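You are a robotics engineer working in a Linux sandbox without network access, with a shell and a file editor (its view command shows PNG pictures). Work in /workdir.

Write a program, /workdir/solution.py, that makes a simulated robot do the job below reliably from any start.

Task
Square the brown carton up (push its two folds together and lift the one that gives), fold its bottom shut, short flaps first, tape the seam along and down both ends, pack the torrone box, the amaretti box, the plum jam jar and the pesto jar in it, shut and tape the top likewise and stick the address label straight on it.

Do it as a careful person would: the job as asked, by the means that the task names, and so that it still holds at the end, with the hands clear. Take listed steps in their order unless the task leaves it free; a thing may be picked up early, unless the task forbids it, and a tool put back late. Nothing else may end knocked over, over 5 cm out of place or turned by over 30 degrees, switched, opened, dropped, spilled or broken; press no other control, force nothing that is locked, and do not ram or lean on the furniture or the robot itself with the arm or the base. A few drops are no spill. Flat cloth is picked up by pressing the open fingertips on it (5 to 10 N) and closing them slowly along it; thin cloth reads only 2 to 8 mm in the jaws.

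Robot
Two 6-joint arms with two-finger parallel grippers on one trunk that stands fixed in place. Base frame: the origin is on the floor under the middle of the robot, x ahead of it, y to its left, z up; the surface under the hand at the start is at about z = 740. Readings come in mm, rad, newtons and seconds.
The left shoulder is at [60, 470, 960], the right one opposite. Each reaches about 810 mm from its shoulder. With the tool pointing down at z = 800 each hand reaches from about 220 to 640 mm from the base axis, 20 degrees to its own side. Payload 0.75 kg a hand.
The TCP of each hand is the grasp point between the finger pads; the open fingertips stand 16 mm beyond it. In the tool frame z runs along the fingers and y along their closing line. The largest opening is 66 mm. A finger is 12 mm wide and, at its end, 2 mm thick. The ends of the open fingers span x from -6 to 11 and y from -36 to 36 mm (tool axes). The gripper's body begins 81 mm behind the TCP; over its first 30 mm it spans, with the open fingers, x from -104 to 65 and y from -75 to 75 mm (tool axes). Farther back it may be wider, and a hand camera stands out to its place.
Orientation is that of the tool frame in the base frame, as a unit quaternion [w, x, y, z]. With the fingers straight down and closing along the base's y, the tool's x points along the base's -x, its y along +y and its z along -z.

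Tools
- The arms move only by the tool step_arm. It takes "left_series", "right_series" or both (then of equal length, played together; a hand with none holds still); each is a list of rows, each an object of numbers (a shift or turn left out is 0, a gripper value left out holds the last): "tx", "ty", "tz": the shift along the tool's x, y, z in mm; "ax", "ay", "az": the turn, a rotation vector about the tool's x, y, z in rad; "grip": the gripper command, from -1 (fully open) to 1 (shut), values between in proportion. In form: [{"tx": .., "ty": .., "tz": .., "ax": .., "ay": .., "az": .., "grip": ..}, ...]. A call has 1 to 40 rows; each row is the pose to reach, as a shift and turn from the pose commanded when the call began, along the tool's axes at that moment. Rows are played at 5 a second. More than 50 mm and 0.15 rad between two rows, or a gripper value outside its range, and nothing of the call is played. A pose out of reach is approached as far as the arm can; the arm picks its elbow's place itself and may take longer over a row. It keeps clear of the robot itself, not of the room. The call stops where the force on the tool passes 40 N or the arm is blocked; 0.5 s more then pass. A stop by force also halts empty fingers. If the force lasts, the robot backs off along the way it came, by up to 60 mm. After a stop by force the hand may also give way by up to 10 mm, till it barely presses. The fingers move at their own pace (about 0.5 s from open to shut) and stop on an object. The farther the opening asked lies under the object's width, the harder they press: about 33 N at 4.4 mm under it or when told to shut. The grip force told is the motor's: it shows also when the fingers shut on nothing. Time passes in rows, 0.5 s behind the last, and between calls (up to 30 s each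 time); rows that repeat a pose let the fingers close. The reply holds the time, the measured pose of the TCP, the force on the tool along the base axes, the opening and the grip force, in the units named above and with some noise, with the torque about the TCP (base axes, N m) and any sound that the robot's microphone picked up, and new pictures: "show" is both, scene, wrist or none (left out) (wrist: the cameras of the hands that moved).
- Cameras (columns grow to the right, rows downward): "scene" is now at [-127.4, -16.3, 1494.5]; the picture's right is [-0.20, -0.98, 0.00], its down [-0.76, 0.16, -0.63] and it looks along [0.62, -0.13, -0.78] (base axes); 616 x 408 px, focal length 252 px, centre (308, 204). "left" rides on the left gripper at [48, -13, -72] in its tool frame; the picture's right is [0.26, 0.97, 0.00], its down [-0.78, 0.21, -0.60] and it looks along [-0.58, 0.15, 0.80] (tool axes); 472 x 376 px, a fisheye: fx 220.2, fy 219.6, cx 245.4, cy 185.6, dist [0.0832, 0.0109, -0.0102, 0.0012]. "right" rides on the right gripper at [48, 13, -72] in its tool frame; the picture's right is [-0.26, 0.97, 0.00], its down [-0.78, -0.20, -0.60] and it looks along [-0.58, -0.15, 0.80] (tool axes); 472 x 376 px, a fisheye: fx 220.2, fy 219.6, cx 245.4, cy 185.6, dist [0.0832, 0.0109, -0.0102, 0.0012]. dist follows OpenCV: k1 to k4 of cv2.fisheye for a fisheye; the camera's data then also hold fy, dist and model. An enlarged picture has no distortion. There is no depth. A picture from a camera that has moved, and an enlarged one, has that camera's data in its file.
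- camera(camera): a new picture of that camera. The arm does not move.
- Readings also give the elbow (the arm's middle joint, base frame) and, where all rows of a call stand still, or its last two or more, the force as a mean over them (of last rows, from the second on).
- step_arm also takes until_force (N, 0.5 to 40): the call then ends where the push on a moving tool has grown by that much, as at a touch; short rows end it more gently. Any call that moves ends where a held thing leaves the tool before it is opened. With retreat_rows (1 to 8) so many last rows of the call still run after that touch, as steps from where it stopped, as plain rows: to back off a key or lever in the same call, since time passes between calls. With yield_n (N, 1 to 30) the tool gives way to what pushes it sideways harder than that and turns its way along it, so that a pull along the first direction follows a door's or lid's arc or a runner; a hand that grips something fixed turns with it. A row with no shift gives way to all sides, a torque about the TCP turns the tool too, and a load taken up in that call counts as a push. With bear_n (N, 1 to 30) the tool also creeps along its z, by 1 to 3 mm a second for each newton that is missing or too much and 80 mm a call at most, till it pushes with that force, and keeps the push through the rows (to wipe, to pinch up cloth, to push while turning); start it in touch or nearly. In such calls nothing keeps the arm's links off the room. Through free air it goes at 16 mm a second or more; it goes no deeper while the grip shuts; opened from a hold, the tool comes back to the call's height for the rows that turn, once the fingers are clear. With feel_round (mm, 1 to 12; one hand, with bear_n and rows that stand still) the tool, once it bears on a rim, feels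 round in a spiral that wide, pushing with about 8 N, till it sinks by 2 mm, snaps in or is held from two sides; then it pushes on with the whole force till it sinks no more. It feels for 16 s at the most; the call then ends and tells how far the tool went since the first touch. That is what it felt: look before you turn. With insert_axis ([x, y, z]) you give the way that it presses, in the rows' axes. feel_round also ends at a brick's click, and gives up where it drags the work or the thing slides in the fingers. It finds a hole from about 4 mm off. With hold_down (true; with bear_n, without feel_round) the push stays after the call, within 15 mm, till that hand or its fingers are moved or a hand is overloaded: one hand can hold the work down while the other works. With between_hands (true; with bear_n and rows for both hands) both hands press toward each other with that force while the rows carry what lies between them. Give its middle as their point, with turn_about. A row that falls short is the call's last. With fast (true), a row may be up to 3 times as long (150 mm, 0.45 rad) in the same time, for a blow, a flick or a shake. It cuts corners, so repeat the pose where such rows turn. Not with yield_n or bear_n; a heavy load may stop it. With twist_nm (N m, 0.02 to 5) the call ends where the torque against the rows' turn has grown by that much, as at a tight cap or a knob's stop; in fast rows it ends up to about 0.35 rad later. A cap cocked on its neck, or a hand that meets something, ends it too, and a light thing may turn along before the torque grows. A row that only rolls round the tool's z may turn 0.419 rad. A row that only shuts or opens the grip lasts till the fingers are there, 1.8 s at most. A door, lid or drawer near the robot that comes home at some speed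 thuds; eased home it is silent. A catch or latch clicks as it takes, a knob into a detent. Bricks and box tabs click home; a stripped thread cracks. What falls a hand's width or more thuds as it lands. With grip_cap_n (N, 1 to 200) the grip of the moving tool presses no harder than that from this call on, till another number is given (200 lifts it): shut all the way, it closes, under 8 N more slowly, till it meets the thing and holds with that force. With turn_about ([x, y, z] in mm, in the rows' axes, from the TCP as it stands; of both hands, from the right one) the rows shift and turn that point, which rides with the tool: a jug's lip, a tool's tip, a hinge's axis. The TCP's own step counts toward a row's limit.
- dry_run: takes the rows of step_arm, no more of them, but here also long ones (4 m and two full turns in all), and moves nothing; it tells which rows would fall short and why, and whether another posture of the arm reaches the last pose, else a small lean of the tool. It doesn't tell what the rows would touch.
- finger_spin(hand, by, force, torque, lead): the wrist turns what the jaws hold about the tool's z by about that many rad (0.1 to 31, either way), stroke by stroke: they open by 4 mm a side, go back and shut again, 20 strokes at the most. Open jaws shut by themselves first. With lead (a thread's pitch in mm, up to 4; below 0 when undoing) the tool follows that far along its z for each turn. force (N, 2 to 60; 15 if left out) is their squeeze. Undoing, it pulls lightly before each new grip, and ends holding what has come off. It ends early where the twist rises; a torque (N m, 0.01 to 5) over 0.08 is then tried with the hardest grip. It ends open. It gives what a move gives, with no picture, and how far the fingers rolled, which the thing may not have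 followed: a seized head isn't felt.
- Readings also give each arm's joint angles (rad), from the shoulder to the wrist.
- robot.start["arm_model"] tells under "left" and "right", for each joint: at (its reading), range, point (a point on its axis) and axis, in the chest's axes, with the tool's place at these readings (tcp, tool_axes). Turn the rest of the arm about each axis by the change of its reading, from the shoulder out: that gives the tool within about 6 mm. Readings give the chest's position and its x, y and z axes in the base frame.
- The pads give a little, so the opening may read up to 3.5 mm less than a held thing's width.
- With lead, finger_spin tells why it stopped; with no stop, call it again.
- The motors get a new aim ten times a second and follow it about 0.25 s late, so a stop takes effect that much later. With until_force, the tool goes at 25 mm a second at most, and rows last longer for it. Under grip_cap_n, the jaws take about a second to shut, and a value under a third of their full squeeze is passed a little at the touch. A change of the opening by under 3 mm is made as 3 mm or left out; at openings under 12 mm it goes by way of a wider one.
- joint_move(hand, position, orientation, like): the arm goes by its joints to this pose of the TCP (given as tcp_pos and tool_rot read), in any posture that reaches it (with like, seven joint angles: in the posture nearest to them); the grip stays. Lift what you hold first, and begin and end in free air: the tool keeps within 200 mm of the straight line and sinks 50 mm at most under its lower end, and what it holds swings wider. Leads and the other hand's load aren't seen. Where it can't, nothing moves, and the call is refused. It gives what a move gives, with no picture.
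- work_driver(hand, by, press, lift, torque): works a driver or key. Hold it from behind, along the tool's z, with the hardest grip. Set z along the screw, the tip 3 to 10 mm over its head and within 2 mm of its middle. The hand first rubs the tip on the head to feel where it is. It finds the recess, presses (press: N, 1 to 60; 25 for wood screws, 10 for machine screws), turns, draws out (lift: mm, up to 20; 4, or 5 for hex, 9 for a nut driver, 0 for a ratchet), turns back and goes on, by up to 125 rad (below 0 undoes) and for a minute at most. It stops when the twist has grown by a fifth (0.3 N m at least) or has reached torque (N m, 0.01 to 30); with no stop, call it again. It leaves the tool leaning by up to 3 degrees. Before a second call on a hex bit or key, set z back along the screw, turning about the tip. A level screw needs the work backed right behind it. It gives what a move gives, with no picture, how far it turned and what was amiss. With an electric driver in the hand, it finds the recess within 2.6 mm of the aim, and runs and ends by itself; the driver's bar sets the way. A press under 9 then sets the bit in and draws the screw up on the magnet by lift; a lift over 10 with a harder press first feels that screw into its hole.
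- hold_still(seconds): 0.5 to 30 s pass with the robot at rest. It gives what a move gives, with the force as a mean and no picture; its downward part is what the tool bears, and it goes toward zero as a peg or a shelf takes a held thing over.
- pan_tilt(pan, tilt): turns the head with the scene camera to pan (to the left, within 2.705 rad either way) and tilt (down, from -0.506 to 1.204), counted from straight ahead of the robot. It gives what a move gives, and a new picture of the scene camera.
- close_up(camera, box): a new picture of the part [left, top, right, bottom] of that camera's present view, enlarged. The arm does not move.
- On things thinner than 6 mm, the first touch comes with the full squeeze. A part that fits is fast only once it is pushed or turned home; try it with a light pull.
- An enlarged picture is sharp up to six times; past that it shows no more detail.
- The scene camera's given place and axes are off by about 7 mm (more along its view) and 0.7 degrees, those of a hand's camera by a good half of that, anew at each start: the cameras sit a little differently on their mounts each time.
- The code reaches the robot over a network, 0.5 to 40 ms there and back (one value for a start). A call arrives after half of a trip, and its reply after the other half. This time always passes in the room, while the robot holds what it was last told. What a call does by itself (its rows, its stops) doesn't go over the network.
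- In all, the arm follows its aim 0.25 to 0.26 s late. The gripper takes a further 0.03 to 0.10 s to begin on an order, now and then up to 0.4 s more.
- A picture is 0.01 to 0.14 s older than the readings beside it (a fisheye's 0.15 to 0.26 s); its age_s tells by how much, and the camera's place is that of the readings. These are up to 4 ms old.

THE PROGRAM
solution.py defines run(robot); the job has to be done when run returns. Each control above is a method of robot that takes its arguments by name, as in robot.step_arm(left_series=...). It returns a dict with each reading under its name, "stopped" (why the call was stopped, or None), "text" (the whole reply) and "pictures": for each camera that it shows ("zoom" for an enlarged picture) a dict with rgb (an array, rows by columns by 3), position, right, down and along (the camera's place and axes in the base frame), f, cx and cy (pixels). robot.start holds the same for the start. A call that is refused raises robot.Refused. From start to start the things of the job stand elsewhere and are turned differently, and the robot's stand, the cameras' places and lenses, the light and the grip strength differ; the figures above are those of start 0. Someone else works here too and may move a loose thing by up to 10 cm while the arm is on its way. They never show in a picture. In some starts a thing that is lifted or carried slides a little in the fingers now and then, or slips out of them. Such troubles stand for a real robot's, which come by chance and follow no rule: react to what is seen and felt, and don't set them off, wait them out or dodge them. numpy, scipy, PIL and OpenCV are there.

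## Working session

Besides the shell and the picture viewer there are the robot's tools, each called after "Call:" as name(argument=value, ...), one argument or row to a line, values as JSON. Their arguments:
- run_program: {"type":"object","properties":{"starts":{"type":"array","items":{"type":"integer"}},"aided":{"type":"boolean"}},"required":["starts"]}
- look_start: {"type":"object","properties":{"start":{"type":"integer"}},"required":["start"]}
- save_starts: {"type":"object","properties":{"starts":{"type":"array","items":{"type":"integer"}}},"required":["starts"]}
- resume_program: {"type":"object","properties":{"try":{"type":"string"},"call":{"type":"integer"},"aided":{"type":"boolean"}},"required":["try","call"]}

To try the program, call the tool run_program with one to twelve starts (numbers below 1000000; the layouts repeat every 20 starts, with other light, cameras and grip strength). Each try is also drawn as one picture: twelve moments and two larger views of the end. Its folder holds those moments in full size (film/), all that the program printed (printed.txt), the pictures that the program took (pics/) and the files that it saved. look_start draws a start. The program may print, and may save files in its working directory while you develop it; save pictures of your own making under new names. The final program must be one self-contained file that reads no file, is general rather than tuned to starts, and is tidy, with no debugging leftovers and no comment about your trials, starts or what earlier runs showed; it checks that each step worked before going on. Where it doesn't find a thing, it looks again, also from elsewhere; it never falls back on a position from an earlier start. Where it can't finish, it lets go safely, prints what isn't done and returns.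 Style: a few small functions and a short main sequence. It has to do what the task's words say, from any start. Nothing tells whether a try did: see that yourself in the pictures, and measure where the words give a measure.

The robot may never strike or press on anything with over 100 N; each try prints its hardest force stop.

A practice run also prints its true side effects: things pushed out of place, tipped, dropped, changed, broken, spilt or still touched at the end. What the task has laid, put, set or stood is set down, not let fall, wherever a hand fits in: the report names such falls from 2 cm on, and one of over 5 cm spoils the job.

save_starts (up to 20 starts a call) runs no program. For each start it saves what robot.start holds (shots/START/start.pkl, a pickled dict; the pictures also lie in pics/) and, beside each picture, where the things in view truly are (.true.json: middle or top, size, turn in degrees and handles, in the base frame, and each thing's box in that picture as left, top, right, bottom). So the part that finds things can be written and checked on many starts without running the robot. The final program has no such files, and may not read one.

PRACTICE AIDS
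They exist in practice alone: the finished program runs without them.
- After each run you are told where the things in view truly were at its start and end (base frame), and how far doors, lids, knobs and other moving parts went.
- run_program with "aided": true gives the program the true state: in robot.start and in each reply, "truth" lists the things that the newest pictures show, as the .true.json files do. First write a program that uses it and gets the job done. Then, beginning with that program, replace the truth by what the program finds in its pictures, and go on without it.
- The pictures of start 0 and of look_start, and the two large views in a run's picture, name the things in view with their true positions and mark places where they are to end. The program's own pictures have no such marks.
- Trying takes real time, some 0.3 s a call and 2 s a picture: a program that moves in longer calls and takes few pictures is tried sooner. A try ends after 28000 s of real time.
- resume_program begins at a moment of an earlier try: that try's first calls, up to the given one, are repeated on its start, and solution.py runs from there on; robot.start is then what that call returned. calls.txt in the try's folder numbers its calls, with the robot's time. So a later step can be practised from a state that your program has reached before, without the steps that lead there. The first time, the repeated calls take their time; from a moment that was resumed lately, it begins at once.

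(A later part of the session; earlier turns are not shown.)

```bash
cd /workdir; cat src/p3.py src/p4.py
```

```text
# -------------------------------------------------------------------------------------------------------- vision

TABLE_COLOUR = vec(120, 148, 168)
Edges = namedtuple('Edges', 'owner local points outward outer')


class Style(namedtuple('Style', 'inside outside step inner_reach', defaults=(None, 4, 0))):
    """How a thing looks: its colours, those beside it (None: any other), the spacing of points on its outline,
    and within what reach the edges between its own parts are trusted."""

    def around(self, colour):
        return self.outside(colour) if self.outside else anything(colour) & ~self.inside(colour)


def warmth(colour):
    return np.log((colour[..., 0] + 6) / (colour[..., 2] + 6))


def greenness(colour):
    return np.log((colour[..., 1] + 6) / np.sqrt((colour[..., 0] + 6) * (colour[..., 2] + 6)))


def is_table(colour):
    return (np.abs(warmth(colour) + 0.44) < 0.26) & (greenness(colour) > -0.02) & (colour[..., 2] > 60)


def off_table(colour):
    return anything(colour) & ~is_table(colour)


def is_card(colour):
    return (np.abs(warmth(colour) - 0.62) < 0.38) & (greenness(colour) > -0.05) & (colour[..., 0] > 40)


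def is_lit_card(colour):
    return is_card(colour) | (warmth(colour) > 0.08) & (colour[..., 0] > 200)


def is_red(colour):
    return (warmth(colour) > 0.45) & (greenness(colour) < -0.2 * warmth(colour))


def is_orange(colour):
    least = np.where(colour[..., 0] > 215, 0.27, 0.5)
    return (warmth(colour) > least) & (np.abs(greenness(colour)) < 0.25 * warmth(colour))


def is_blue(colour):
    return (warmth(colour) < -0.25) & (greenness(colour) < -0.02) & (colour[..., 2] > 60)


def is_white(colour):
    return (np.abs(warmth(colour) - 0.05) < 0.2) & (colour.min(-1) > 140)


def is_lid(colour):
    return (warmth(colour) > -0.16) & (colour[..., 1] > 70)


def is_metal(colour):
    return is_lid(colour) & ~is_orange(colour)


def is_jar(colour):
    return off_table(colour) & ~is_orange(colour) & ~is_blue(colour)


def anything(colour):
    return np.isfinite(colour[..., 0])


class Picture:
    """A picture with its camera's place; fix corrects the place that the robot told."""

    def __init__(self, data, fix, balance=1.0):
        self.data, self.balance = data, balance
        self.told = axes(data['right'], data['down'], data['along'], data['position'])
        self.pose = fix @ self.told

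    @cached_property
    def image(self):
        return cv2.GaussianBlur((self.data['rgb'] * self.balance).astype(np.float32), (0, 0), 0.7)

    @property
    def eye(self):
        return self.pose[:3, 3]

    def pixels(self, points):
        x, y, z = np.moveaxis((points - self.eye) @ self.pose[:3, :3], -1, 0)
        data, scale = self.data, 1 / np.maximum(z, 1e-3)
        if data.get('model') == 'fisheye':
            radius = np.hypot(x, y) + 1e-9
            angle = np.minimum(np.arctan2(radius, z), 1.5)
            scale = angle * np.polyval([*data['dist'][::-1], 1], angle ** 2) / radius
        return np.stack([data['cx'] + data['f'] * x * scale, data['cy'] + data.get('fy', data['f']) * y * scale], -1)

    def colours(self, points):
        """The colours at which a table of points is seen; NaN outside the picture."""
        pixels = (self.pixels(points) - 0.5).astype(np.float32)
        return cv2.remap(self.image, pixels, None, cv2.INTER_LINEAR, borderValue=(np.nan,) * 3)

    def from_above(self, xs, ys, z=TABLE):
        return self.colours(np.stack(np.broadcast_arrays(xs[:, None], ys, z), -1))


@cache
def prism(sides):
    """Face normals of the prism whose faces lie at distance 1, and its edges with the two faces of each."""
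    angles = np.arange(sides) * 2 * np.pi / sides
    normals = np.r_[np.c_[np.cos(angles), np.sin(angles), 0 * angles], [(0, 0, 1), (0, 0, -1)]]
    corners = apply(rz(180 / sides), normals[:sides]) / np.cos(np.pi / sides)
    top, bottom, edges = corners + (0, 0, 1), corners - (0, 0, 1), []
    for i in range(sides):
        edges += [(top[i - 1], top[i], i, sides), (bottom[i - 1], bottom[i], i, sides + 1),
                  (top[i], bottom[i], i, (i + 1) % sides)]
    return normals, edges


def first_hit(eye, points, parts):
    """Share of the way from the eye to each point at which a part is first met; inf where none is."""
    hit = np.full(len(points), np.inf)
    for pose, half, sides in parts:
        faces = pose[:3, :3] / half @ prism(sides)[0].T
        slope = (points - eye) @ faces + 1e-12
        share = (1 - (eye - pose[:3, 3]) @ faces) / slope
        near, far = np.where(slope < 0, share, 0).max(1), np.where(slope > 0, share, np.inf).min(1)
        hit = np.where(near < far, np.minimum(hit, near), hit)
    return hit


def in_front(parts, eye):
    """Small copies of the parts close to the eye, which cover the same pixels."""
    return [Part(at(*0.9 * (eye - pose[:3, 3])) @ pose, 0.1 * half, sides) for pose, half, sides in parts]


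def on_parts(parts, owner, local):
    poses = vec(*(part.pose for part in parts))[owner]
    return np.einsum('nij,nj->ni', poses[:, :3, :3], local) + poses[:, :3, 3]


def outline(parts, eye, step, hidden_by=()):
    """Visible points on the parts' outlines; outer marks those with none of the parts behind them."""
    found = []
    for number, (pose, half, sides) in enumerate(parts):
        normals, edges = prism(sides)
        view = apply(inv(pose), eye)
        facing = normals @ (view / half) > 1
        for a, b, one, other in edges:
            a, b = a * half, b * half
            if facing[one] != facing[other] and (sides > 4 or norm(b - a) > 6):
                count = 1 + int(norm(b - a) / step)
                out = unit(np.cross(b - a, a - view))
                out = pose[:3, :3] @ out * np.sign(out @ a)
                found += [(number, a + (b - a) * (i + 0.5) / count, out) for i in range(count)]
    owner, local, outward = map(np.array, zip(*found))
    points = on_parts(parts, owner, local)
    hit = first_hit(eye, points + 0.3 * outward, parts)
    outer = np.isinf(hit) & np.isinf(first_hit(eye, points + 5 * outward, parts))
    seen = (hit > 1) & (first_hit(eye, points, hidden_by) > 1)
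    return Edges(owner[seen], local[seen], points[seen], outward[seen], outer[seen])


def colour_steps(picture, edges, reach, style):
    """For each edge point the offset in mm and the strength of the sharpest fitting colour step within reach."""
    check(len(edges.points), 'a thing is hidden')
    quarter = np.median(norm(edges.points - picture.eye, axis=1)) / picture.data['f'] / 4
    count = 10 + int(max(6, reach / quarter))
    offsets = np.arange(-count, count + 1) * quarter
    colours = picture.colours(edges.points[:, None] + offsets[:, None] * edges.outward[:, None])
    within, beyond = colours[:, :-20], colours[:, 20:]
    strength = np.sum((colours[:, 7:-13] - colours[:, 13:-7]) * unit(within - beyond + 1e-3), 2)
    fitting = style.inside(within) & np.where(edges.outer[:, None], style.around(beyond), style.inside(beyond))
    strength = np.where(fitting & np.isfinite(strength), strength, 0)
    return offsets[10:-10][strength.argmax(1)], strength.max(1)


def edge_planes(picture, parts, reach, style, hidden_by=()):
    """The edges found near the parts' outline, each as the normal of a plane through the camera, in its axes."""
    edges = outline(parts, picture.eye, style.step, hidden_by)
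    offset, strength = colour_steps(picture, edges, reach, style)
    good = (strength > 4) & (edges.outer | (reach < style.inner_reach))
    rays = edges.points - picture.eye
    normals = edges.outward - rays * (offset / np.sum(rays ** 2, 1))[:, None]
    return edges.owner[good], edges.local[good], normals[good] @ picture.pose[:3, :3]


def plane_misses(pose, parts, owner, local, normals):
    return np.sum((on_parts(parts, owner, local) - pose[:3, 3]) @ pose[:3, :3] * normals, 1)


def robust_solve(misses, x, prior, spread, scale):
    """A few Gauss-Newton steps in which misses beyond scale count less and less."""
    for _ in range(3):
        now = misses(x)
        slopes = vec(*(misses(x + nudge) - now for nudge in 0.01 * np.eye(len(x)))) / 0.01
        weighted = slopes / (1 + (now / scale) ** 2)
        x = x - np.linalg.solve(weighted @ slopes.T + np.diag(spread ** -2.0),
                                weighted @ now + (x - prior) / spread ** 2)
    return x


def fit(shape, x, spread, pictures, style, hidden_by, reaches=(14, 7, 3.5, 2.5)):
    """Fits shape(x) to the edges in the pictures; returns x and the share of its visible outline that is confirmed."""
    def misses(x):
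        parts = shape(x)
        return np.concatenate([plane_misses(picture.pose, parts, *planes) for picture, planes in zip(pictures, found)])

    prior = x
    for reach in reaches:
        found = [edge_planes(picture, shape(x), reach, style, hidden_by) for picture in pictures]
        x = robust_solve(misses, x, prior, spread, reach / 4)
    confirmed, expected = 0, 0
    for picture in pictures:
        edges = outline(shape(x), picture.eye, style.step, hidden_by)
        offset, strength = colour_steps(picture, edges, 4, style)
        confirmed += np.sum(edges.outer & (strength > 4) & (np.abs(offset) < 2.5))
        expected += np.sum(edges.outer & anything(picture.colours(edges.points[None])[0]))
    return x, confirmed / max(expected, 25)


def sweep(picture, shape, trials, places, style, merit=lambda x, picture: 0):
    """Tries the shape in each trial state at all these places; returns the state in which its outline suits best."""
    options = []
    for trial in trials:
        edges = outline(shape(np.r_[places.mean(0), trial]), picture.eye, 2 * style.step)
        points, outward = edges.points[edges.outer], edges.outward[edges.outer] * style.step
        moved = points + np.c_[places - places.mean(0), np.zeros(len(places))][:, None]
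        score = np.mean([style.inside(picture.colours(moved - margin * outward))
                         & style.around(picture.colours(moved + margin * outward)) for margin in (0.75, 1.75)], (0, 2))
        x = np.r_[places[score.argmax()], trial]
        options.append((score.max() + merit(x, picture), x))
    return max(options, key=lambda option: option[0])[1]


# -------------------------------------------------------------------------------------------------------- things

LENGTH, WIDTH, CARD, FLAP = 230.0, 160.0, 3.5, 81.5
LONG_WALL, SHORT_WALL = 55.6, 52.0
NEAR, RIGHT, FAR, LEFT = range(4)
HUB, HANDLE = at(-104.5, 59.5), at(-182, 33.5, -6)
LABEL_HEIGHT = 75.0


class Thing:
    """Something on the table. Its state x begins with its place and its yaw.

    solid gives the room that it takes up, visible the parts to look for, screens those that may hide them.
    """
    spread = vec(30, 30, 15)
    stray, enough = 30, 0.4
    x, loose, dropped = None, (), False

    def first_guess(self):
        return np.zeros(3)

    def pose_of(self, x):
        return spot(*x[:3])

    @property
    def pose(self):
        return self.pose_of(self.x)

    @property
    def fallen(self):
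        return self.x is not None and any(self.x[3:] > 45)

    def put(self, pose):
        self.x = np.r_[pose[:2, 3], yaw_of(pose), self.x[3:]]

    @property
    def rough_style(self):
        return self.style

    def trials(self, x, turns):
        return [[turn] for turn in turns]

    def visible(self, x):
        return self.solid(x)

    def sharpest(self, x):
        """The shape and the style by which it is measured."""
        return self.visible, self.style

    def screens(self, x):
        return []

    def likely(self, picture, places):
        return np.full(len(places), True)

    def merit(self, x, picture):
        return 0


class Box(Thing):
    style, spread = Style(off_table, is_table), vec(1, 1, 2)
    stray, enough = 65, 0.45
    turns = span(-90, 80, 10)
    region = (205, 700), (-220, 560)
    squeeze, opening, mass = 10, 66, 0.1
    grasp_height, grasp_turns = 17, (0, 180)

    def __init__(self, name, colour, size):
        self.name, self.colour, self.size = name, colour, vec(*size)

    def solid(self, x):
        length, width, height = self.size
        return [block(spot(*x[:3]), (-length / 2, length / 2), (-width / 2, width / 2), (0, height))]

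    @property
    def rough_style(self):
        return Style(self.colour)

    @property
    def thickness(self):
        return self.size[1]

    def grasps(self, for_work):
        return [at(z=self.grasp_height) @ rz(turn) @ ry(lean) @ DOWN
                for lean in ([0] if for_work else [0, 25, -25]) for turn in self.grasp_turns]

    def top_colours(self, picture, places, height):
        points = np.c_[places, np.full(len(places), TABLE + height)]
        return picture.colours(points[:, None] + grid((-12, 0, 12), (-12, 0, 12), [0]))

    def likely(self, picture, places):
        return self.colour(self.top_colours(picture, places, self.size[2])).mean(1) > 0.3


class Jar(Box):
    """x goes on with its tilt: 0 standing, 90 fallen over with its lid toward its yaw."""
    rough_style = Style(is_jar)
    squeeze, mass = 15, 0.15
    grasp_height, grasp_turns = 20, span(0, 330, 30)

    def __init__(self, name, tint):
        super().__init__(name, is_metal, (54, 54, 60))
        self.tint = tint

    def first_guess(self):
        return np.zeros(4)

    @property
    def spread(self):
        return vec(2, 2, 4 if self.fallen else 1e-3, 1e-3)

    def pose_of(self, x):
        return spot(*x[:3]) @ (at(z=26) @ ry(90) @ at(z=-30) if x[3] > 45 else at())

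    def trials(self, x, turns):
        if self.dropped:
            return [(0, 0), *grid(span(0, 345, 15), [90])]
        return grid(turns, [90]) if self.fallen else [(0, 0)]

    def solid(self, x):
        return [disc(self.pose_of(x), 27, (0, 60))]

    def visible(self, x):
        return [disc(self.pose_of(x), 23.5, (4, 60))]

    def lid(self, x):
        return [disc(self.pose_of(x), 24, (59.5, 60))]

    def sharpest(self, x):
        return super().sharpest(x) if x[3] > 45 else (self.lid, Style(is_lid, anything))

    def grasps(self, for_work):
        if self.fallen and not for_work:
            return [at(z=22) @ ry(-lean) @ rz(turn) @ DOWN @ at(z=3) for lean in (45, 55, 35, 90) for turn in (0, 180)]
        return super().grasps(for_work)

    def likely(self, picture, places):
        if self.dropped or self.fallen:
            return is_jar(self.top_colours(picture, places, 30)).mean(1) > 0.3
        return super().likely(picture, places)

    def merit(self, x, picture):
        """Tells which way the jar lies: by its tint, the filling is greener or less green than the lid."""
        points = apply(self.pose_of(x), grid(span(-20, 20, 5), span(-20, 20, 5), span(5, 60, 5)))
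        filling, lid = (first_hit(picture.eye, points, [disc(self.pose_of(x), 22, z)]) for z in ((4, 33), (47, 60)))
        green = np.nan_to_num(greenness(picture.colours(points[None])[0]))
        filling, lid = (green[part].sum() / (part.sum() + 10) for part in (filling < lid, lid < filling))
        return 2 * self.tint * (filling - lid) - 0.2 * (x[3] > 45)


class Label(Thing):
    """The label on its feeder; its x axis runs along it, away from the end that stands over the feeder's edge."""
    name, style = 'label', Style(is_white)
    turns = span(-50, 50, 10)
    region = (400, 720), (-100, 350)
    enough = 0.7
    opening, thickness = 10, 0

    def solid(self, x):
        """The feeder, and a wide berth round the sticky end."""
        return [block(spot(*x[:3]), (-33, 87), (-62, 62), (0, LABEL_HEIGHT)),
                block(spot(*x[:3]), (-69, -33), (-50, 50), (LABEL_HEIGHT - 12, LABEL_HEIGHT + 12))]

    def visible(self, x):
        return [block(spot(*x[:3]), (-57, 57), (-38, 38), (LABEL_HEIGHT, LABEL_HEIGHT + 0.2))]


class Leaflet(Thing):
    """The sheet that leans at the back of the table; its place is the middle of its foot."""
    name, style = 'leaflet', Style(is_lid, is_table, 10)
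    turns = span(-15, 15, 5)
    region = (480, 840), (-480, 120)
    enough = 0.15

    def solid(self, x):
        return [block(spot(*x[:3]) @ ry(27), (0, 100), (-210, 210), (0, 297))]

    def visible(self, x):
        return [block(spot(*x[:3]) @ ry(27), (0, 2), (-210, 210), (0, 120))]


class Gun(Thing):
    """Its place is that of its hub; x goes on with its roll, which is 180 where it has fallen plate upward.

    Its own frame lies in the roller, with x from the handle to the roller and z away from the plate.
    """
    name, style = 'tape gun', Style(is_red, None, 5, 20)
    spread = vec(30, 30, 15, 1e-3)
    turns = span(-50, 70, 6)
    region = (320, 700), (-820, -200)
    squeeze, opening, thickness, mass = 200, 45, 22, 0.3

    def first_guess(self):
        return np.zeros(4)

    def trials(self, x, turns):
        return grid(span(-180, 174, 6), (0, 180)) if self.dropped else grid(turns, [x[3]])

    def frame(self, x):
        return spot(*x[:3]) @ at(z=29) @ ry(-4 * (x[3] > 90)) @ rx(x[3]) @ inv(HUB)

    def grasps(self, for_work):
        return [at(z=29) @ inv(HUB) @ HANDLE @ turn for turn in (DOWN, rx(180))]

    def solid(self, x):
        return self.dull_parts(self.frame(x)) + self.red_parts(self.frame(x))

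    def visible(self, x):
        return self.red_parts(self.frame(x), -1 if x[3] > 90 else 1)

    def screens(self, x):
        return self.dull_parts(self.frame(x))

    @staticmethod
    def red_parts(frame, side=1):
        return [disc(frame @ HUB, 37, side * vec(24, 24.5)), block(frame, (-295, -166), (23, 44), (-18, 18))]

    @staticmethod
    def dull_parts(frame):
        return [disc(frame @ HUB, 54.5, (-25, 23.5)), disc(frame, 12, (-25, 25)),
                block(frame, (-70, 0), (-5, 45), (-29, -25)), block(frame, (-180, -70), (10, 76), (-29, -25))]


class Carton(Thing):
    """x goes on with the angle of its walls and those of its four upper flaps, counted inward from straight up.

    Lying, its place is the middle of the wall underneath; standing, it is its own middle, with y along the seam.
    loose names the flaps that have been bent since they were last seen, strips counts the runs of tape on top.
    """
    name = 'carton'
    turns = span(-48, 48, 6)
    region = (260, 560), (-380, 80)
    enough = 0.45
    stance, strips = 'flat', 0

    def first_guess(self):
        return vec(0, 0, 0, 2, 0, 0, 0, 0)

    @property
    def style(self):
        return Style(is_card, is_table, 8, 4) if self.stance in ('flat', 'lying') else Style(is_lit_card, None, 8, 4)

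    @property
    def spread(self):
        walls, flaps = {'flat': (1e-3, 1e-3), 'lying': (5, 1e-3)}.get(self.stance, (0.7, 3))
        return vec(30, 30, 15, walls, *[flaps] * 4)

    def trials(self, x, turns):
        return grid(turns, span(6, 86, 10) if self.stance == 'lying' else [x[3]],
                    *([x[4 + wall], *[-60, 0, 50] * (wall in self.loose)] for wall in range(4)))

    def with_flaps_read(self, x, picture, hidden_by):
        """x with each loose flap at the angle at which its free edges show best."""
        def score(wall, angle):
            others = self.solid(np.r_[x[:4 + wall], angle, x[5 + wall:]])
            edges = outline([others.pop(3 * wall + 1)], picture.eye, 6, hidden_by + others)
            edges = Edges(*(values[edges.local[:, 2] > 8 - FLAP / 2] for values in edges))
            strengths = colour_steps(picture, edges, 3, Style(is_lit_card, anything))[1] if len(edges.points) else []
            return np.minimum(strengths, 20).sum() / (len(strengths) + 10) + 2 * (abs(angle - x[4 + wall]) < 6)

        x = x.copy()
        for wall in self.loose:
            x[4 + wall] = max(span(-80, 92 if wall in (NEAR, FAR) else 120, 4), key=partial(score, wall))
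        return x

    def middle(self, x):
        if self.stance in ('flat', 'lying'):
            return spot(*x[:3]) @ at(z=CARD) @ rx(-x[3]) @ at(y=-WIDTH / 2) @ rx(x[3]) @ ry(-90)
        return spot(*x[:3]) @ at(z=LONG_WALL + (FLAP if self.stance == 'inverted' else CARD / 2))

    def walls(self, x):
        """For each wall its half length and height, and its frame: x along it, y inward, z up."""
        side = apply(rz(x[3]), (0, -WIDTH / 2, 0))
        corners = [vec(0, end * LENGTH / 2, 0) + way * side for end, way in ((1, -1), (-1, -1), (-1, 1), (1, 1))]
        return [(norm(b - a) / 2, height, self.middle(x) @ at(*(a + b) / 2) @ rz(np.degrees(
            np.arctan2(*(b - a)[1::-1]))) @ at(y=-CARD / 2))
            for (a, b), height in zip(pairwise(corners + corners[:1]), [LONG_WALL, SHORT_WALL] * 2)]

    def solid(self, x):
        parts, card = [], (-CARD / 2, CARD / 2)
        for (length, height, frame), angle in zip(self.walls(x), x[4:]):
            below = 90 if self.stance == 'upright' else 0
            parts += [block(frame, (-length - 1.5, length + 1.5), card, (-height, height))]
            parts += [block(hinge, (1.5 - length, length - 1.5), card, (0, FLAP)) for hinge in (
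                frame @ at(z=height) @ rx(-angle), frame @ ry(180) @ at(z=height) @ rx(-below))]
        return parts
```

```bash
cd /workdir; cat src/p5.py src/p6.py
```

```text
# ------------------------------------------------------------------------------------------------------ the robot

REST = vec(0, -0.1, 1.75, 0, 1.45, 0)
HEAD = -0.1, 0.9


class Rig:
    """The robot with what it knows: moves its arms and finds things."""

    def __init__(self, robot):
        self.robot = robot
        self.arms = self.left, self.right = Arm('left', robot.start), Arm('right', robot.start)
        self.head_errors, self.head_view, self.balance = np.zeros(6), None, {}
        self.edges = 0, -np.inf, np.inf
        self.carton, self.gun, self.label, self.leaflet = Carton(), Gun(), Label(), Leaflet()
        self.goods = [Box('torrone box', is_blue, (130, 45, 30)), Box('amaretti box', is_orange, (110, 55, 36)),
                      Jar('plum jam jar', tint=-1), Jar('pesto jar', tint=1)]

    def call(self, control, **arguments):
        try:
            reply = getattr(self.robot, control)(**arguments)
        except self.robot.Refused as refusal:
            raise Trouble(f'the robot refused a move ({refusal})') from refusal
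        for arm in self.arms:
            arm.read(reply)
        return reply

    def wait(self, seconds):
        self.call('hold_still', seconds=seconds)

    def grip(self, arms, width, force=200):
        rows = [{'grip': 1 - width / 33}]
        self.call('step_arm', grip_cap_n=force, **{arm.name + '_series': rows for arm in arms})

    def play(self, paths, speed=180, turn=35, touch=False):
        """Moves the hands together in straight lines through their poses; with touch they may end up pressing."""
        steps = subdivide([[arm.pose if arm.aim is None else arm.aim, *path] for arm, path in paths.items()],
                          speed / 5, turn / 5)
        plans = [arm.plan(poses) for arm, poses in zip(paths, steps)]
        tcps = [plan.tcps[:1] + rows for plan, rows in zip(plans, subdivide([plan.tcps for plan in plans], 48, 8))]
        for first in range(0, len(tcps[0]) - 1, 40):
            rows = [rows_from(poses[first], poses[first + 1:first + 41]) for poses in tcps]
            stopped = self.call('step_arm', **{f'{arm.name}_series': own for arm, own in zip(paths, rows)})['stopped']
            if stopped:
                self.recover(stopped, paths)
                done = (first + int(re.search(r'\d+', stopped)[0])) * len(steps[0]) // len(tcps[0])
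                return self.play({arm: poses[done:] for arm, poses in zip(paths, steps)}, speed, turn, touch)
        for arm, plan in zip(paths, plans):
            arm.aim, arm.command, arm.heading = plan[1:]
            if not touch:
                arm.note_free()

    def recover(self, stopped, moving):
        """A stop resets both commands. Work can go on only if it took a mere touch for a hold that was lost."""
        pressing = {arm: [arm.aim] for arm in self.arms if arm not in moving and arm.aim is not None}
        for arm in self.arms:
            arm.command = arm.q + arm.lead(arm.q, 0)
            arm.note_free()
        check('held thing' in stopped and not any(arm.held for arm in self.arms if arm.name + ' hand' in stopped),
              f'a move was stopped ({stopped})')
        if pressing:
            self.play(pressing, speed=40, touch=True)

    def reach(self, paths, **pace):
        """As play, but goes on till the hands have really arrived."""
        for limit in (13, 9, 8):
            self.play(paths, **pace)
            misses = {arm: distance(arm.pose, path[-1]) for arm, path in paths.items()}
            check(max(misses.values()) < limit, 'a hand is held up')
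            paths = {arm: path[-1:] for arm, path in paths.items() if misses[arm] > 1.2}
            if not paths:
                return

    def push(self, paths, **pace):
        """Follows the poses against a load, aiming beyond each by as much as the soft arms have given way."""
        for poses in zip(*paths.values()):
            self.play({arm: [arm.beyond(pose)] for arm, pose in zip(paths, poses)}, touch=True, **pace)

    def things(self):
        return [thing for thing in (self.carton, self.gun, self.label, self.leaflet, *self.goods)
                if thing.x is not None and thing not in (self.left.held, self.right.held)]

    def solids(self, *spared):
        return [part for thing in self.things() if thing not in spared for part in thing.solid(thing.x)]

    def obstacles(self, *spared):
        return [TABLE_TOP, *TRUNK, *self.solids(*spared)]

    def other(self, arm):
        return self.right if arm is self.left else self.left

    def clearance(self, arm, track, parts):
        bodies = [arm.body(q) for q in track]
        points, thickness = (np.concatenate(values) for values in zip(*bodies))
        return (gaps(points, parts) - thickness).min()

    def room(self, paths, *spared, also=()):
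        """How near the arms come to things or to their joints' limits along these paths; -inf beyond their reach."""
        least, parts = np.inf, [*TRUNK, *self.solids(*spared), *also]
        for arm, path in paths.items():
            track = arm.track(path)
            if track is None:
                return -np.inf
            least = min(least, self.clearance(arm, track, parts), self.clearance(arm, track, [TABLE_TOP]) + 20,
                        150 * arm.slack(track).min() - 12)
        return least

    def both(self, path_of):
        return {arm: path_of(arm.side) for arm in self.arms}

    def route(self, arm, goal):
        """A way through free air for the joints: straight, else by postures drawn back from its two ends."""
        parts, start = self.obstacles() + self.other(arm).parts(), arm.q
        needed = min(25, self.clearance(arm, [start, goal], parts) - 3)

        def free(a, b):
            track = np.linspace(a, b, 2 + int(norm(b - a) / 0.08))
            return arm.slack(track[1:]).min() > 0 and self.clearance(arm, track, parts) >= needed

        def exits(q):
            shifts = grid((0, -0.35, 0.35), (-0.15, -0.3, -0.55), (0, -0.45), [0], [0], [0])
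            return [q] + [via for via in (*q + shifts, np.r_[REST[:3], q[3:]]) if free(q, via)]

        def length(way):
            return sum(norm((b - a) * (1, 1, 1, 0.4, 0.4, 0.2)) for a, b in pairwise([start, *way, goal]))

        if free(start, goal):
            return [goal]
        for way in sorted(product(exits(start), exits(goal)), key=length):
            if free(*way):
                return [*way, goal]
        raise Trouble(f'the {arm.name} arm has no free way')

    def swing(self, arm, goal, limit=1.3):
        """Turns the joints evenly to the goal, in pieces so short that the robot takes no way of its own."""
        count = int(np.ceil(np.abs((goal - arm.q) * (1, 1, 1, 1, 1, 0.5)).max() / limit - 0.02))
        for q in np.linspace(arm.q, goal, count + 1)[1:]:
            command = q + arm.lead(q, np.sign(q - arm.q))
            tcp = arm.tcp(command)
            try:
                stopped = self.call('joint_move', hand=arm.name, position=tcp[:3, 3].tolist(),
                                    orientation=np.roll(Rotation.from_matrix(tcp[:3, :3]).as_quat(), 1).tolist(),
                                    like=np.insert(command, 2, 0).tolist())['stopped']
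            except Trouble as refusal:
                check(limit > 0.4, refusal)
                return self.swing(arm, goal, limit / 2)
            arm.command = command
            arm.note_free()
            check(not stopped, f'a move was stopped ({stopped})')

    def travel_to(self, arm, goal):
        for q in self.route(arm, goal):
            self.swing(arm, q)

    def travel(self, paths):
        """Takes each hand to its first pose, in a posture from which it can follow the others."""
        for arm, path in paths.items():
            track = arm.track(path)
            check(track is not None, f'the {arm.name} arm cannot reach its work')
            self.travel_to(arm, track[0])

    def rest(self, *arms):
        for arm in arms or self.arms:
            self.travel_to(arm, REST)

    def picture(self, camera, data, fix):
        """The first picture of each camera sets its white balance, by the table."""
        if camera not in self.balance:
            colours = Picture(data, fix).from_above(span(280, 600, 8), span(-600, 350, 8))
            table = np.median(colours[(warmth(colours) < -0.12) & (colours[..., 2] > 70)], 0)
            self.balance[camera] = TABLE_COLOUR / table * table.mean() / TABLE_COLOUR.mean()
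        return Picture(data, fix, self.balance[camera])

    def head_fix(self, errors):
        told = self.head_view.told
        return told @ at(*errors[:3]) @ turned(*errors[3:]) @ inv(told)

    def turn_head(self, pan, tilt):
        self.head_view = self.picture('scene', self.call('pan_tilt', pan=pan, tilt=tilt)['pictures']['scene'], at())

    def overview(self):
        return self.picture('scene', self.robot.camera(camera='scene')['pictures']['scene'],
                            self.head_fix(self.head_errors))

    def zoom(self, points, margin):
        """An enlarged picture from the head that takes in these points with a margin round them."""
        view = Picture(self.head_view.data, self.head_fix(self.head_errors))
        pixels, frame = view.pixels(points), vec(*view.data['rgb'].shape[1::-1])
        margin = margin * view.data['f'] / norm(points.mean(0) - view.eye)
        half = frame * np.clip(((np.ptp(pixels, axis=0) / 2 + margin) / frame).max(), 1 / 12, 0.5)
        middle = np.clip((pixels.min(0) + pixels.max(0)) / 2, half, frame - half)
        box = np.r_[middle - half, middle + half].round().astype(int).tolist()
        return self.picture('scene', self.robot.close_up(camera='scene', box=box)['pictures']['zoom'],
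                            self.head_fix(self.head_errors))

    def hand_view(self, arm):
        self.wait(0.5)
        data = self.robot.camera(camera=arm.name)['pictures'][arm.name]
        return self.picture(arm.name, data, arm.camera_fix(arm.q, arm.errors))

    def measure(self, thing, x, picture):
        """Fits the thing from x on in a picture, and takes the result over if the picture bears it out."""
        hidden_by = [*TRUNK, *self.left.parts(), *self.right.parts(), *thing.screens(x)]
        if isinstance(thing, Box):
            hidden_by += in_front([part for other in self.things() if other is not thing
                                   for part in other.visible(other.x)], picture.eye)
        shape, style = thing.sharpest(x)
        try:
            x, share = fit(shape, x, thing.spread, [picture], style, hidden_by)
            for _ in thing.loose:
                x = thing.with_flaps_read(x, picture, hidden_by)
                x, share = fit(shape, x, thing.spread, [picture], style, hidden_by)
        except Trouble:
            return False
        if share >= thing.enough:
            thing.x, thing.loose, thing.dropped = x, (), False
        return share >= thing.enough

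    def search(self, thing, picture, x, region, turns):
        """The likeliest state of the thing in a region, leaving out where other things are."""
        places = grid(*(span(*ends, thing.style.step * 1.25) for ends in region))
        free = gaps(np.c_[places, np.full(len(places), TABLE + 10)], self.solids(thing)) > 15
        places = places[free & (places[:, 1] > self.edges[1]) & (places[:, 1] < self.edges[2])]
        places = places[thing.likely(picture, places)] if len(places) else places
        if not len(places):
            return x
        return sweep(picture, thing.visible, thing.trials(x, turns), places, thing.rough_style, thing.merit)

    def look_near(self, thing, x, arm=None):
        """Looks for the thing close to x, from the head or from a hand."""
        picture = self.hand_view(arm) if arm else self.zoom(corners(thing.visible(x)), 50)
        x = self.search(thing, picture, x, x[:2, None] + (-thing.stray, thing.stray), x[2] + span(-12, 12, 4))
        return self.measure(thing, x, picture)

    def look_round(self, thing, arm=None):
        """Looks for the thing round where it last was, then wherever it may be."""
        picture = self.hand_view(arm) if arm else self.overview()
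        x = thing.first_guess() if thing.x is None else thing.x
        near = [] if thing.x is None else [(x[:2, None] + (-140, 140), x[2] + vec(*thing.turns))]
        return any(self.look_near(thing, self.search(thing, picture, x, region, turns), arm)
                   for region, turns in [*near, (thing.region, thing.turns)])

    def look_elsewhere(self, thing):
        """Looks round with the head turned toward the thing, and then from a hand, if that is idle."""
        x, y = np.mean(thing.region, 1) if thing.x is None else thing.x[:2]
        arm = self.left if y > -100 else self.right
        self.turn_head(np.arctan2(y, 550), 1.0)
        found = self.look_round(thing)
        self.turn_head(*HEAD)
        if not found and norm(arm.q - REST) < 0.2:
            self.travel_to(arm, viewpoints(self, arm, vec(x, y, TABLE), 1)[0])
            found = self.look_round(thing, arm)
            self.rest(arm)
        return found

    def find(self, thing):
        """Finds the thing, and returns how far it is from where it was."""
        before = thing.x
        check(before is not None and not thing.dropped and self.look_near(thing, before) or self.look_round(thing)
              or self.look_elsewhere(thing), f'the {thing.name} is not to be seen')
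        return np.inf if before is None else norm(thing.x[:2] - before[:2]) + abs(thing.x[2] - before[2])


# ----------------------------------------------------------------------------------------------------- the survey

ARM_ERRORS = vec(1.2, 0.6, 0.6, 4, 2.5, 1.5, 5, 5, 4, 0.5, 0.5, 3, 3, 6, 0.3, 0.3, 0.3)
HEAD_ERRORS = vec(4, 4, 14, 0.5, 0.5, 0.5)


def viewpoints(rig, arm, target, count):
    """Postures, as unlike as possible, in which the hand's camera looks at the target."""
    options = []
    low, high = (-70, -70, -180, 0, -180, 270), (70, 70, 180, 55, 180, 470)
    for x, y, side, slant, roll, back in np.random.default_rng(0).uniform(low, high, (900, 6)):
        pose = at(*target + (x, y, 0)) @ rz(side) @ ry(slant) @ DOWN @ rz(roll) @ at(z=-back) @ ry(17) @ at(-45, 0, 88)
        if len(options) < 5 * count and pose[2, 3] > 900 and pose[0, 3] > 230:
            options += [q for q in arm.postures(pose) if q[4] > 0.3 and abs(q[3]) < 1.8 and arm.slack(q) > 0.3
                        and rig.clearance(arm, [q], rig.obstacles()) > 50]
    check(options, f'the {arm.name} hand has no place to look from')
    chosen = [arm.q]
    for _ in range(count):
        chosen.append(max(options, key=lambda q: norm((q - chosen) * (3, 2, 2, 1.5, 1.5, 0.7), axis=1).min()))
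    return sorted(chosen[1:], key=lambda q: q[5])


def gather_views(rig):
    """Pictures of the flat carton: both halves from the head, and many from each hand, with its arm and joints."""
    points = corners(rig.carton.solid(rig.carton.x))
    along = apply(inv(rig.carton.pose), points)[:, 1]
    views = [(None, None, rig.zoom(points[half], 40)) for half in (along > -125, along < -35)]
    for arm in rig.arms:
        for q in viewpoints(rig, arm, points.mean(0), 12):
            rig.travel_to(arm, q)
            views.append((arm, arm.q, rig.hand_view(arm)))
        rig.rest(arm)
    return views


def calibrate(rig, views):
    """Fits the errors of both arms and of all cameras, so that the views agree on where the carton lies."""
    carton = rig.carton

    def unpack(x):
        errors = {None: x[3:9], rig.left: x[9:26], rig.right: x[26:]}
        fixes = [arm.camera_fix(q, errors[arm]) if arm else rig.head_fix(errors[None]) for arm, q, _ in views]
        return carton.solid(np.r_[x[:3], carton.x[3:]]), [fix @ view[2].told for fix, view in zip(fixes, views)]

    def misses(x):
        parts, poses = unpack(x)
        return 2 * np.concatenate([plane_misses(pose, parts, *planes) for pose, planes in zip(poses, found)])

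    x = prior = np.r_[carton.x[:3], np.zeros(40)]
    for reach in (32, 20, 10, 5, 3):
        parts, poses = unpack(x)
        for (_, _, picture), pose in zip(views, poses):
            picture.pose = pose
        found = [edge_planes(view[2], parts, reach, carton.style._replace(inner_reach=0)) for view in views]
        x = robust_solve(misses, x, prior, np.r_[30, 30, 5, HEAD_ERRORS, ARM_ERRORS, ARM_ERRORS], reach / 2)
    carton.x[:3], rig.head_errors, rig.left.errors, rig.right.errors = np.split(x, (3, 9, 26))
    agreeing = [np.sum(np.abs(plane_misses(pose, parts, *planes)) < 2) > 40 for pose, planes in zip(poses, found)]
    check(np.mean(agreeing) > 0.9, 'the views of the flat carton do not agree')


def table_edges(rig):
    """x of the table's near edge, as far as the trunk lets it be seen, and y of its right and left edges."""
    picture, xs, ys = rig.overview(), span(180, 330, 3), span(-1100, 700, 4)
    near = xs[np.argmax(is_table(picture.from_above(xs, span(-650, 340, 6))).mean(1) > 0.3)]
    seen = ys[is_table(picture.from_above(span(290, 620, 6), ys)).mean(0) > 0.3]
    return near if near > 238 else 195, seen[0], seen[-1]


def tell_jars_apart(rig):
    """The plum jam has a golden lid, the pesto a silver one; the rim shows it even where the top glares."""
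    def rim_warmth(x):
        rim = apply(spot(*x[:3]), [apply(rz(turn), (22, 0, 54)) for turn in span(0, 350, 10)])
        return np.nanmean(warmth(rig.zoom(rim, 50).colours(rim[None])))

    plum, pesto = rig.goods[2:]
    pesto.x, plum.x = sorted((plum.x, pesto.x), key=rim_warmth)


def choose_places(rig):
    """Where to open, pack and tape the carton: on the table, near the robot and within reach of both arms."""
    x = np.clip(rig.edges[0] + 95, 325, 355)
    rig.opening_place = spot(x + 5, min(-170, rig.label.x[1] - 280))
    rig.packing_place = spot(x, 38 - 0.6 * (360 - x))
    rig.taping_place = spot(np.clip(rig.edges[0] + 120, 335, 380), -204, 34)


def survey(rig):
    rig.rest()
    rig.turn_head(*HEAD)
    rig.find(rig.carton)
    rig.find(rig.leaflet)
    calibrate(rig, gather_views(rig))
    check(rig.find(rig.carton) < 5, 'the carton was moved while it was measured')


def find_things(rig):
    rig.edges = table_edges(rig)
    for thing in (rig.leaflet, rig.gun, rig.label, *rig.goods):
        rig.find(thing)
    tell_jars_apart(rig)
    rig.gun_home = rig.gun.x
    choose_places(rig)
```

```bash
cd /workdir; cat src/p7.py
```

```text
# ---------------------------------------------------------------------------------------------- making up the carton

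def haul(rig, hand_at, goal):
    """Slides the carton to the goal with hands that press on it."""
    way = [blend(rig.carton.pose, goal, share) for share in span(0, 1, 0.25)]
    rig.play(rig.both(lambda side: [hand_at(place, side) for place in way]), speed=70, turn=20, touch=True)
    rig.carton.put(goal)


def near_enough(pose, goal, shift=12, turn=4):
    return np.all(norm(difference(pose, goal), axis=1) < (shift, turn))


def at_fold(pose, side, y, z, lean=None):
    """A hand with the edges of its fingertips at this point of the lying carton, leaning away from it."""
    return pose @ at(-5, y, z) @ rx(lean or (-30 if side > 0 else 35)) @ SIDEWAYS @ at(-5 * side)


def on_flat(place, side, z=0.0):
    """A hand that presses on the flat carton near one of its folds."""
    return at(*apply(place, (0, 165 * side - 80, z + 7.5 - side))) @ rz(15) @ rx(-35 * side) @ rz(-90 * side) @ DOWN


def slide_flat(rig):
    """Slides the flat carton to where there is room to open it."""
    carton, goal = rig.carton, rig.opening_place
    rig.grip(rig.arms, 0)
    for _ in range(4):
        rig.find(carton)
        if near_enough(carton.pose, goal):
            return
        rig.travel(rig.both(lambda side: [on_flat(place, side, z)
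                                          for place, z in ((carton.pose, 60), (carton.pose, 0), (goal, 0))]))
        if rig.find(carton) < 15:
            rig.reach(rig.both(lambda side: [on_flat(carton.pose, side, 16)]))
            rig.play(rig.both(lambda side: [on_flat(carton.pose, side)]), speed=30, touch=True)
            haul(rig, on_flat, goal)
            lag = at(*np.mean([(arm.aim - arm.pose)[:2, 3] for arm in rig.arms], 0))
            rig.play({arm: [lag @ arm.aim] for arm in rig.arms}, speed=50, touch=True)
            rig.play({arm: [at(z=5) @ arm.pose, at(y=70 * arm.side, z=60) @ arm.pose] for arm in rig.arms})
    raise Trouble('the flat carton does not slide into place')


def pop_open(rig):
    """Pushes the two folds together and lifts the right one till the walls stand upright."""
    carton, left, right = rig.carton, rig.left, rig.right

    def arc(angle, radius=156):
        return at_fold(pose, -1, -111 - radius * np.cos(np.radians(angle)), 3.5 + radius * np.sin(np.radians(angle)))

    def beside(z):
        return rig.both(lambda side: [at_fold(pose, side, 124 if side > 0 else -285, z)])

    def gives(z):
        rig.reach({left: beside(8)[left], right: beside(16)[right]})
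        rig.reach({right: beside(z)[right]}, speed=20)
        rig.play({left: [at_fold(carton.pose, 1, 110, 4)], right: [at_fold(pose, -1, -265, z)]}, speed=20, touch=True)
        rig.play({right: [at_fold(pose, -1, *point) for point in ((-261, 20), (-255, 35), (-245, 55), (-235, 75))]},
                 speed=25, touch=True)
        if apply(inv(pose) @ right.pose, (-5, 0, 0))[1] < -244:
            return True
        rig.play({left: beside(8)[left], right: beside(60)[right]})
        return False

    flat = carton.x[3] < 12
    if flat:
        carton.stance, carton.x[3] = 'flat', 2
        slide_flat(rig)
    pose = carton.pose
    rig.grip(rig.arms, 56)
    rig.travel({left: beside(70)[left] + beside(5)[left], right: beside(70)[right] + [arc(0), arc(90)]})
    check(rig.find(carton) < 15, 'the carton was moved')
    pose = carton.pose
    rig.reach(beside(25))
    rig.play(beside(1), speed=30, touch=True)
    pose = at(z=right.pose[2, 3] - beside(5.5)[right][0][2, 3]) @ pose
    carton.stance = 'lying'
    if flat:
        check(any(map(gives, (7, 9, 5.5, 11))), 'the right fold does not give')
    else:
        rig.play({left: [at_fold(carton.pose, 1, 120, 5)], right: [arc(4)]}, speed=50, touch=True)
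    rig.play({left: [at_fold(carton.pose, 1, 117, 5)], right: [arc(35)]}, speed=50, touch=True)
    rig.play({right: [arc(angle) for angle in span(45, 90, 9)]}, speed=50, touch=True)
    rig.wait(14)
    rig.play({right: [arc(angle) for angle in (78, 68, 58)] + [arc(45, 165), arc(30, 200)]}, speed=80)
    rig.play({left: [at_fold(pose, 1, 130, 15), at_fold(pose, 1, 190, 90)], right: [arc(28, 215), arc(35, 260)]})


def astride_corner(pose, angle, press):
    """A hand with one finger on the right wall, which stands at this angle, and the other pressing on the top."""
    lean, tilt = np.interp(angle, (30, 55, 90, 140), (66, 45, 45, 20)), np.radians(angle)
    z = 7 + WIDTH * np.sin(tilt) - 36 * np.sin(np.radians(lean))
    y = -LENGTH / 2 - CARD / np.sin(tilt) - (z - CARD) / np.tan(tilt)
    return pose @ at(0, y, z - press) @ rx(lean) @ DOWN @ at(y=18)


def overbend(rig):
    """Bends the walls well past upright, so that they spring back no farther than that."""
    carton, left, right = rig.carton, rig.left, rig.right

    def stop(y, z):
        return at_fold(carton.pose, 1, y, z, -39)

    def sweep_over(first, last):
        return [astride_corner(carton.pose, angle, np.interp(angle, (75, 95, 115, 140), (-3, 12, 11, 4)))
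                for angle in span(first, last, 8)]

    def beside(gap):
        return astride_corner(carton.pose, carton.x[3], -3) @ at(z=-gap) @ at(y=-4)

    rig.grip([left], 56)
    rig.grip([right], 36)
    rig.travel({left: [stop(180, 80), stop(117, 5)], right: [beside(90), *sweep_over(carton.x[3], 140)]})
    check(rig.find(carton) < 15, 'the carton was moved')
    rig.reach({left: [stop(126, 12)], right: [beside(35)]})
    rig.play({left: [stop(115, 4)], right: [beside(0)]}, speed=40, touch=True)
    rig.play({right: sweep_over(carton.x[3], 99)}, speed=50, touch=True)
    rig.wait(8)
    rig.play({left: [stop(140, 18), stop(300, 170)]})
    rig.play({right: sweep_over(105, 140)}, speed=40, touch=True)
    rig.wait(6)
    rig.play({right: [astride_corner(carton.pose, angle, press) for angle, press in ((125, 0), (110, -6), (95, -45))]},
             speed=50)
    rig.play({right: [at(y=-170) @ right.pose]})


def square_up(rig):
    carton = rig.carton
    rig.find(carton)
    if carton.x[3] < 32:
        pop_open(rig)
        rig.find(carton)
    check(carton.x[3] >= 32, 'the carton stays flat')
    if carton.x[3] < 68:
        overbend(rig)
        rig.find(carton)
    check(carton.x[3] > 68, 'the walls fall back')


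def clasp(axis, side, gap):
    """A level hand that presses on an end wall of the carton."""
    return axis @ axes((1, 0, 0), (0, 0, side), (0, -side, 0), (0, side * gap, 0))


def rolling(start, goal, angle, side):
    """The way of a hand that helps to lift the carton by its axis, roll it away from the robot and set it down."""
    up, over = (at(z=TABLE + 195 - axis[2, 3]) @ axis for axis in (start, goal))
    carry = [start, *(up @ ry(turn) for turn in span(0, angle, 45)), over @ ry(angle), goal @ ry(angle)]
    return ([at(z=70) @ clasp(start, side, 175), clasp(start, side, 145)], [clasp(axis, side, 107) for axis in carry],
            [clasp(carry[-1], side, 145), at(z=70) @ clasp(carry[-1], side, 175)])


def roll_over(rig, start_of, goal, angle, width):
    rig.grip(rig.arms, width)
    rig.travel(rig.both(lambda side: sum(rolling(start_of(), goal, angle, side), [])))
    check(rig.find(rig.carton) < 15, 'the carton was moved')
    ways = rig.both(lambda side: rolling(start_of(), goal, angle, side))
    rig.reach({arm: way[0] for arm, way in ways.items()})
    rig.play({arm: way[1][:1] for arm, way in ways.items()}, speed=40, touch=True)
    check(distance(rig.left.pose, rig.right.pose) > 225, 'the hands do not hold the carton')
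    rig.play({arm: way[1][1:] for arm, way in ways.items()}, speed=90, touch=True)
    rig.play({arm: way[2] for arm, way in ways.items()}, speed=90)


def stand_on_head(rig):
    """Stands the opened carton on its top flaps."""
    carton, place = rig.carton, rig.packing_place
    if carton.stance == 'lying':
        roll_over(rig, lambda: carton.pose @ at(y=-80 * np.cos(np.radians(carton.x[3])), z=110),
                  place @ at(27, 0, 134), 90, 66)
        carton.stance, carton.x[3] = 'inverted', 89
        carton.put(place)
    rig.find(carton)


def turning_goal(rig):
    return rig.packing_place @ at(z=82)


def turn_upright(rig):
    carton = rig.carton
    if carton.stance == 'inverted':
        shift_carton(rig, rig.packing_place)
        roll_over(rig, lambda: carton.pose @ at(z=110), turning_goal(rig), 180, 32)
        carton.stance, carton.x[3:], carton.strips = 'upright', (180 - carton.x[3], 0, 0, 0, 0), 0
        carton.put(rig.packing_place)
    rig.find(carton)


def astride_edge(carton, diagonal, place, side, gap=-2, z=0):
    """An open hand astride an upright edge of the standing carton, on one of its diagonals."""
    edge = apply(rz(carton.x[3]), (0, -diagonal * (WIDTH / 2 + CARD), 0)) + (0, LENGTH / 2 + CARD, 0)
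    return (place @ at(*side * edge) @ rz(-45 * diagonal) @ at(0, side * (gap - 29.5), 95 + z) @ rx(-47 * side)
            @ rz(-90 * side) @ DOWN)


def shift_carton(rig, goal, slack=14):
    """Slides the standing carton to another place, held by two opposite edges; if need be in two stages."""
    carton = rig.carton

    def ways(stage, astride):
        return rig.both(lambda side: [astride(carton.pose, side, 50, 60), astride(carton.pose, side),
                                      astride(stage, side), astride(stage, side, 50, 60)])

    for _ in range(5):
        rig.find(carton)
        if near_enough(carton.pose, goal, slack, slack / 2.8):
            return
        rig.grip(rig.arms, 66)
        options = ((blend(carton.pose, goal, share), partial(astride_edge, carton, diagonal))
                   for share in (1, 0.5, 0.25) for diagonal in (1, -1))
        stage, astride = next((option for option in options if rig.room(ways(*option), carton) > -5), (None, None))
        check(astride, 'the hands cannot get hold of the carton')
        rig.travel(ways(stage, astride))
        if rig.find(carton) < 15:
            rig.reach(rig.both(lambda side: [astride(carton.pose, side, 25)]))
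            rig.play(rig.both(lambda side: [astride(carton.pose, side)]), speed=40, touch=True)
            haul(rig, astride, stage)
            rig.play(rig.both(lambda side: [astride(stage, side, 25), astride(stage, side, 50, 60)]), speed=90)
    raise Trouble('the carton does not slide into place')


def at_flap(carton, wall, angle, radius, off, turn):
    """A hand turned so, its tip this far off the outside of a flap; beside the edge of one that stands outward."""
    _, height, frame = carton.walls(carton.x)[wall]
    edge = frame @ at(z=height) @ rx(-angle) @ at(z=FLAP) @ rx(min(angle, 0) if off > 0 else 0)
    return at(*apply(edge, (0, -off, radius - FLAP))) @ rz(carton.x[2]) @ turn @ DOWN


def astride_short(carton, side, angle, off):
    """An open hand astride an end wall, with its inner finger on the short flap."""
    lean = np.interp(angle, (0, 90, 135, 160), (32, 25, 22, 12))
    return at_flap(carton, LEFT if side > 0 else RIGHT, angle, 46, off, rx(-side * lean)) @ at(y=side * 34)


def at_short(carton, side, angle, off):
    return at_flap(carton, LEFT if side > 0 else RIGHT, angle, 60, off, rx(-side * 12))


def at_long(carton, side, angle, off):
    """The left hand works the near flap and the right hand the far one, so that their pushes cancel."""
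    if side > 0:
        return at_flap(carton, NEAR, angle, 62, off, at(y=-30) @ ry(-19) @ rx(-np.interp(angle, (-20, 50), (12, 35))))
    shift, lean = np.interp(angle, (-60, 0), (-45, -30)), np.interp(angle, (-60, 0), (52, 40))
    return at_flap(carton, FAR, angle, 62, off, at(y=shift) @ ry(4) @ rx(lean))


def bend(rig, walls, hand_at, width, off, end, rest):
    """Bends two opposite flaps together to the angle end, and keeps them there till their creases have set."""
    carton, way = rig.carton, np.sign(off)

    def paths(side):
        begin = way * min(way * carton.x[4:][walls]) - way * 5
        first = hand_at(carton, side, begin, off + way * 14)
        last = hand_at(carton, side, rest - way * 25, off + way * 10)
        return ([at(y=side * 70, z=65) @ first, at(y=side * 20, z=35) @ first, first],
                [hand_at(carton, side, angle, off) for angle in span(begin, end, 15)],
                [hand_at(carton, side, angle, off + way * 3) for angle in span(end, rest - way * 25, 15)[1:]]
                + [at(z=45) @ last, at(y=side * 130, z=80) @ last])

    rig.find(carton)
    if min(carton.x[4:]) > -25:
        shift_carton(rig, rig.packing_place, 25)
    rig.grip(rig.arms, width)
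    rig.travel(rig.both(lambda side: sum(paths(side), [])))
    check(rig.find(carton) < 15, 'the carton was moved')
    ways = rig.both(paths)
    rig.reach({arm: way[0] for arm, way in ways.items()})
    carton.x[4:][walls], carton.loose = rest, walls
    rig.push({arm: way[1] for arm, way in ways.items()}, speed=60)
    rig.wait(13)
    rig.play({arm: way[2] for arm, way in ways.items()}, speed=100)
    rig.find(carton)
    check(min(way * carton.x[4:][walls]) > way * rest - 22, 'the flaps spring back')


def fold_short_flaps(rig):
    bend(rig, [LEFT, RIGHT], astride_short, width=66, off=2.75, end=166, rest=96)


def fold_long_flaps(rig):
    bend(rig, [NEAR, FAR], at_long, width=0, off=5, end=102, rest=49)


def spread_long_flaps(rig):
    """The top flaps are bent outward, so that a hand can reach into the carton."""
    bend(rig, [NEAR, FAR], at_long, width=0, off=-5, end=-112, rest=-61)


def spread_short_flaps(rig):
    bend(rig, [LEFT, RIGHT], at_short, width=0, off=-4, end=-112, rest=-63)
```

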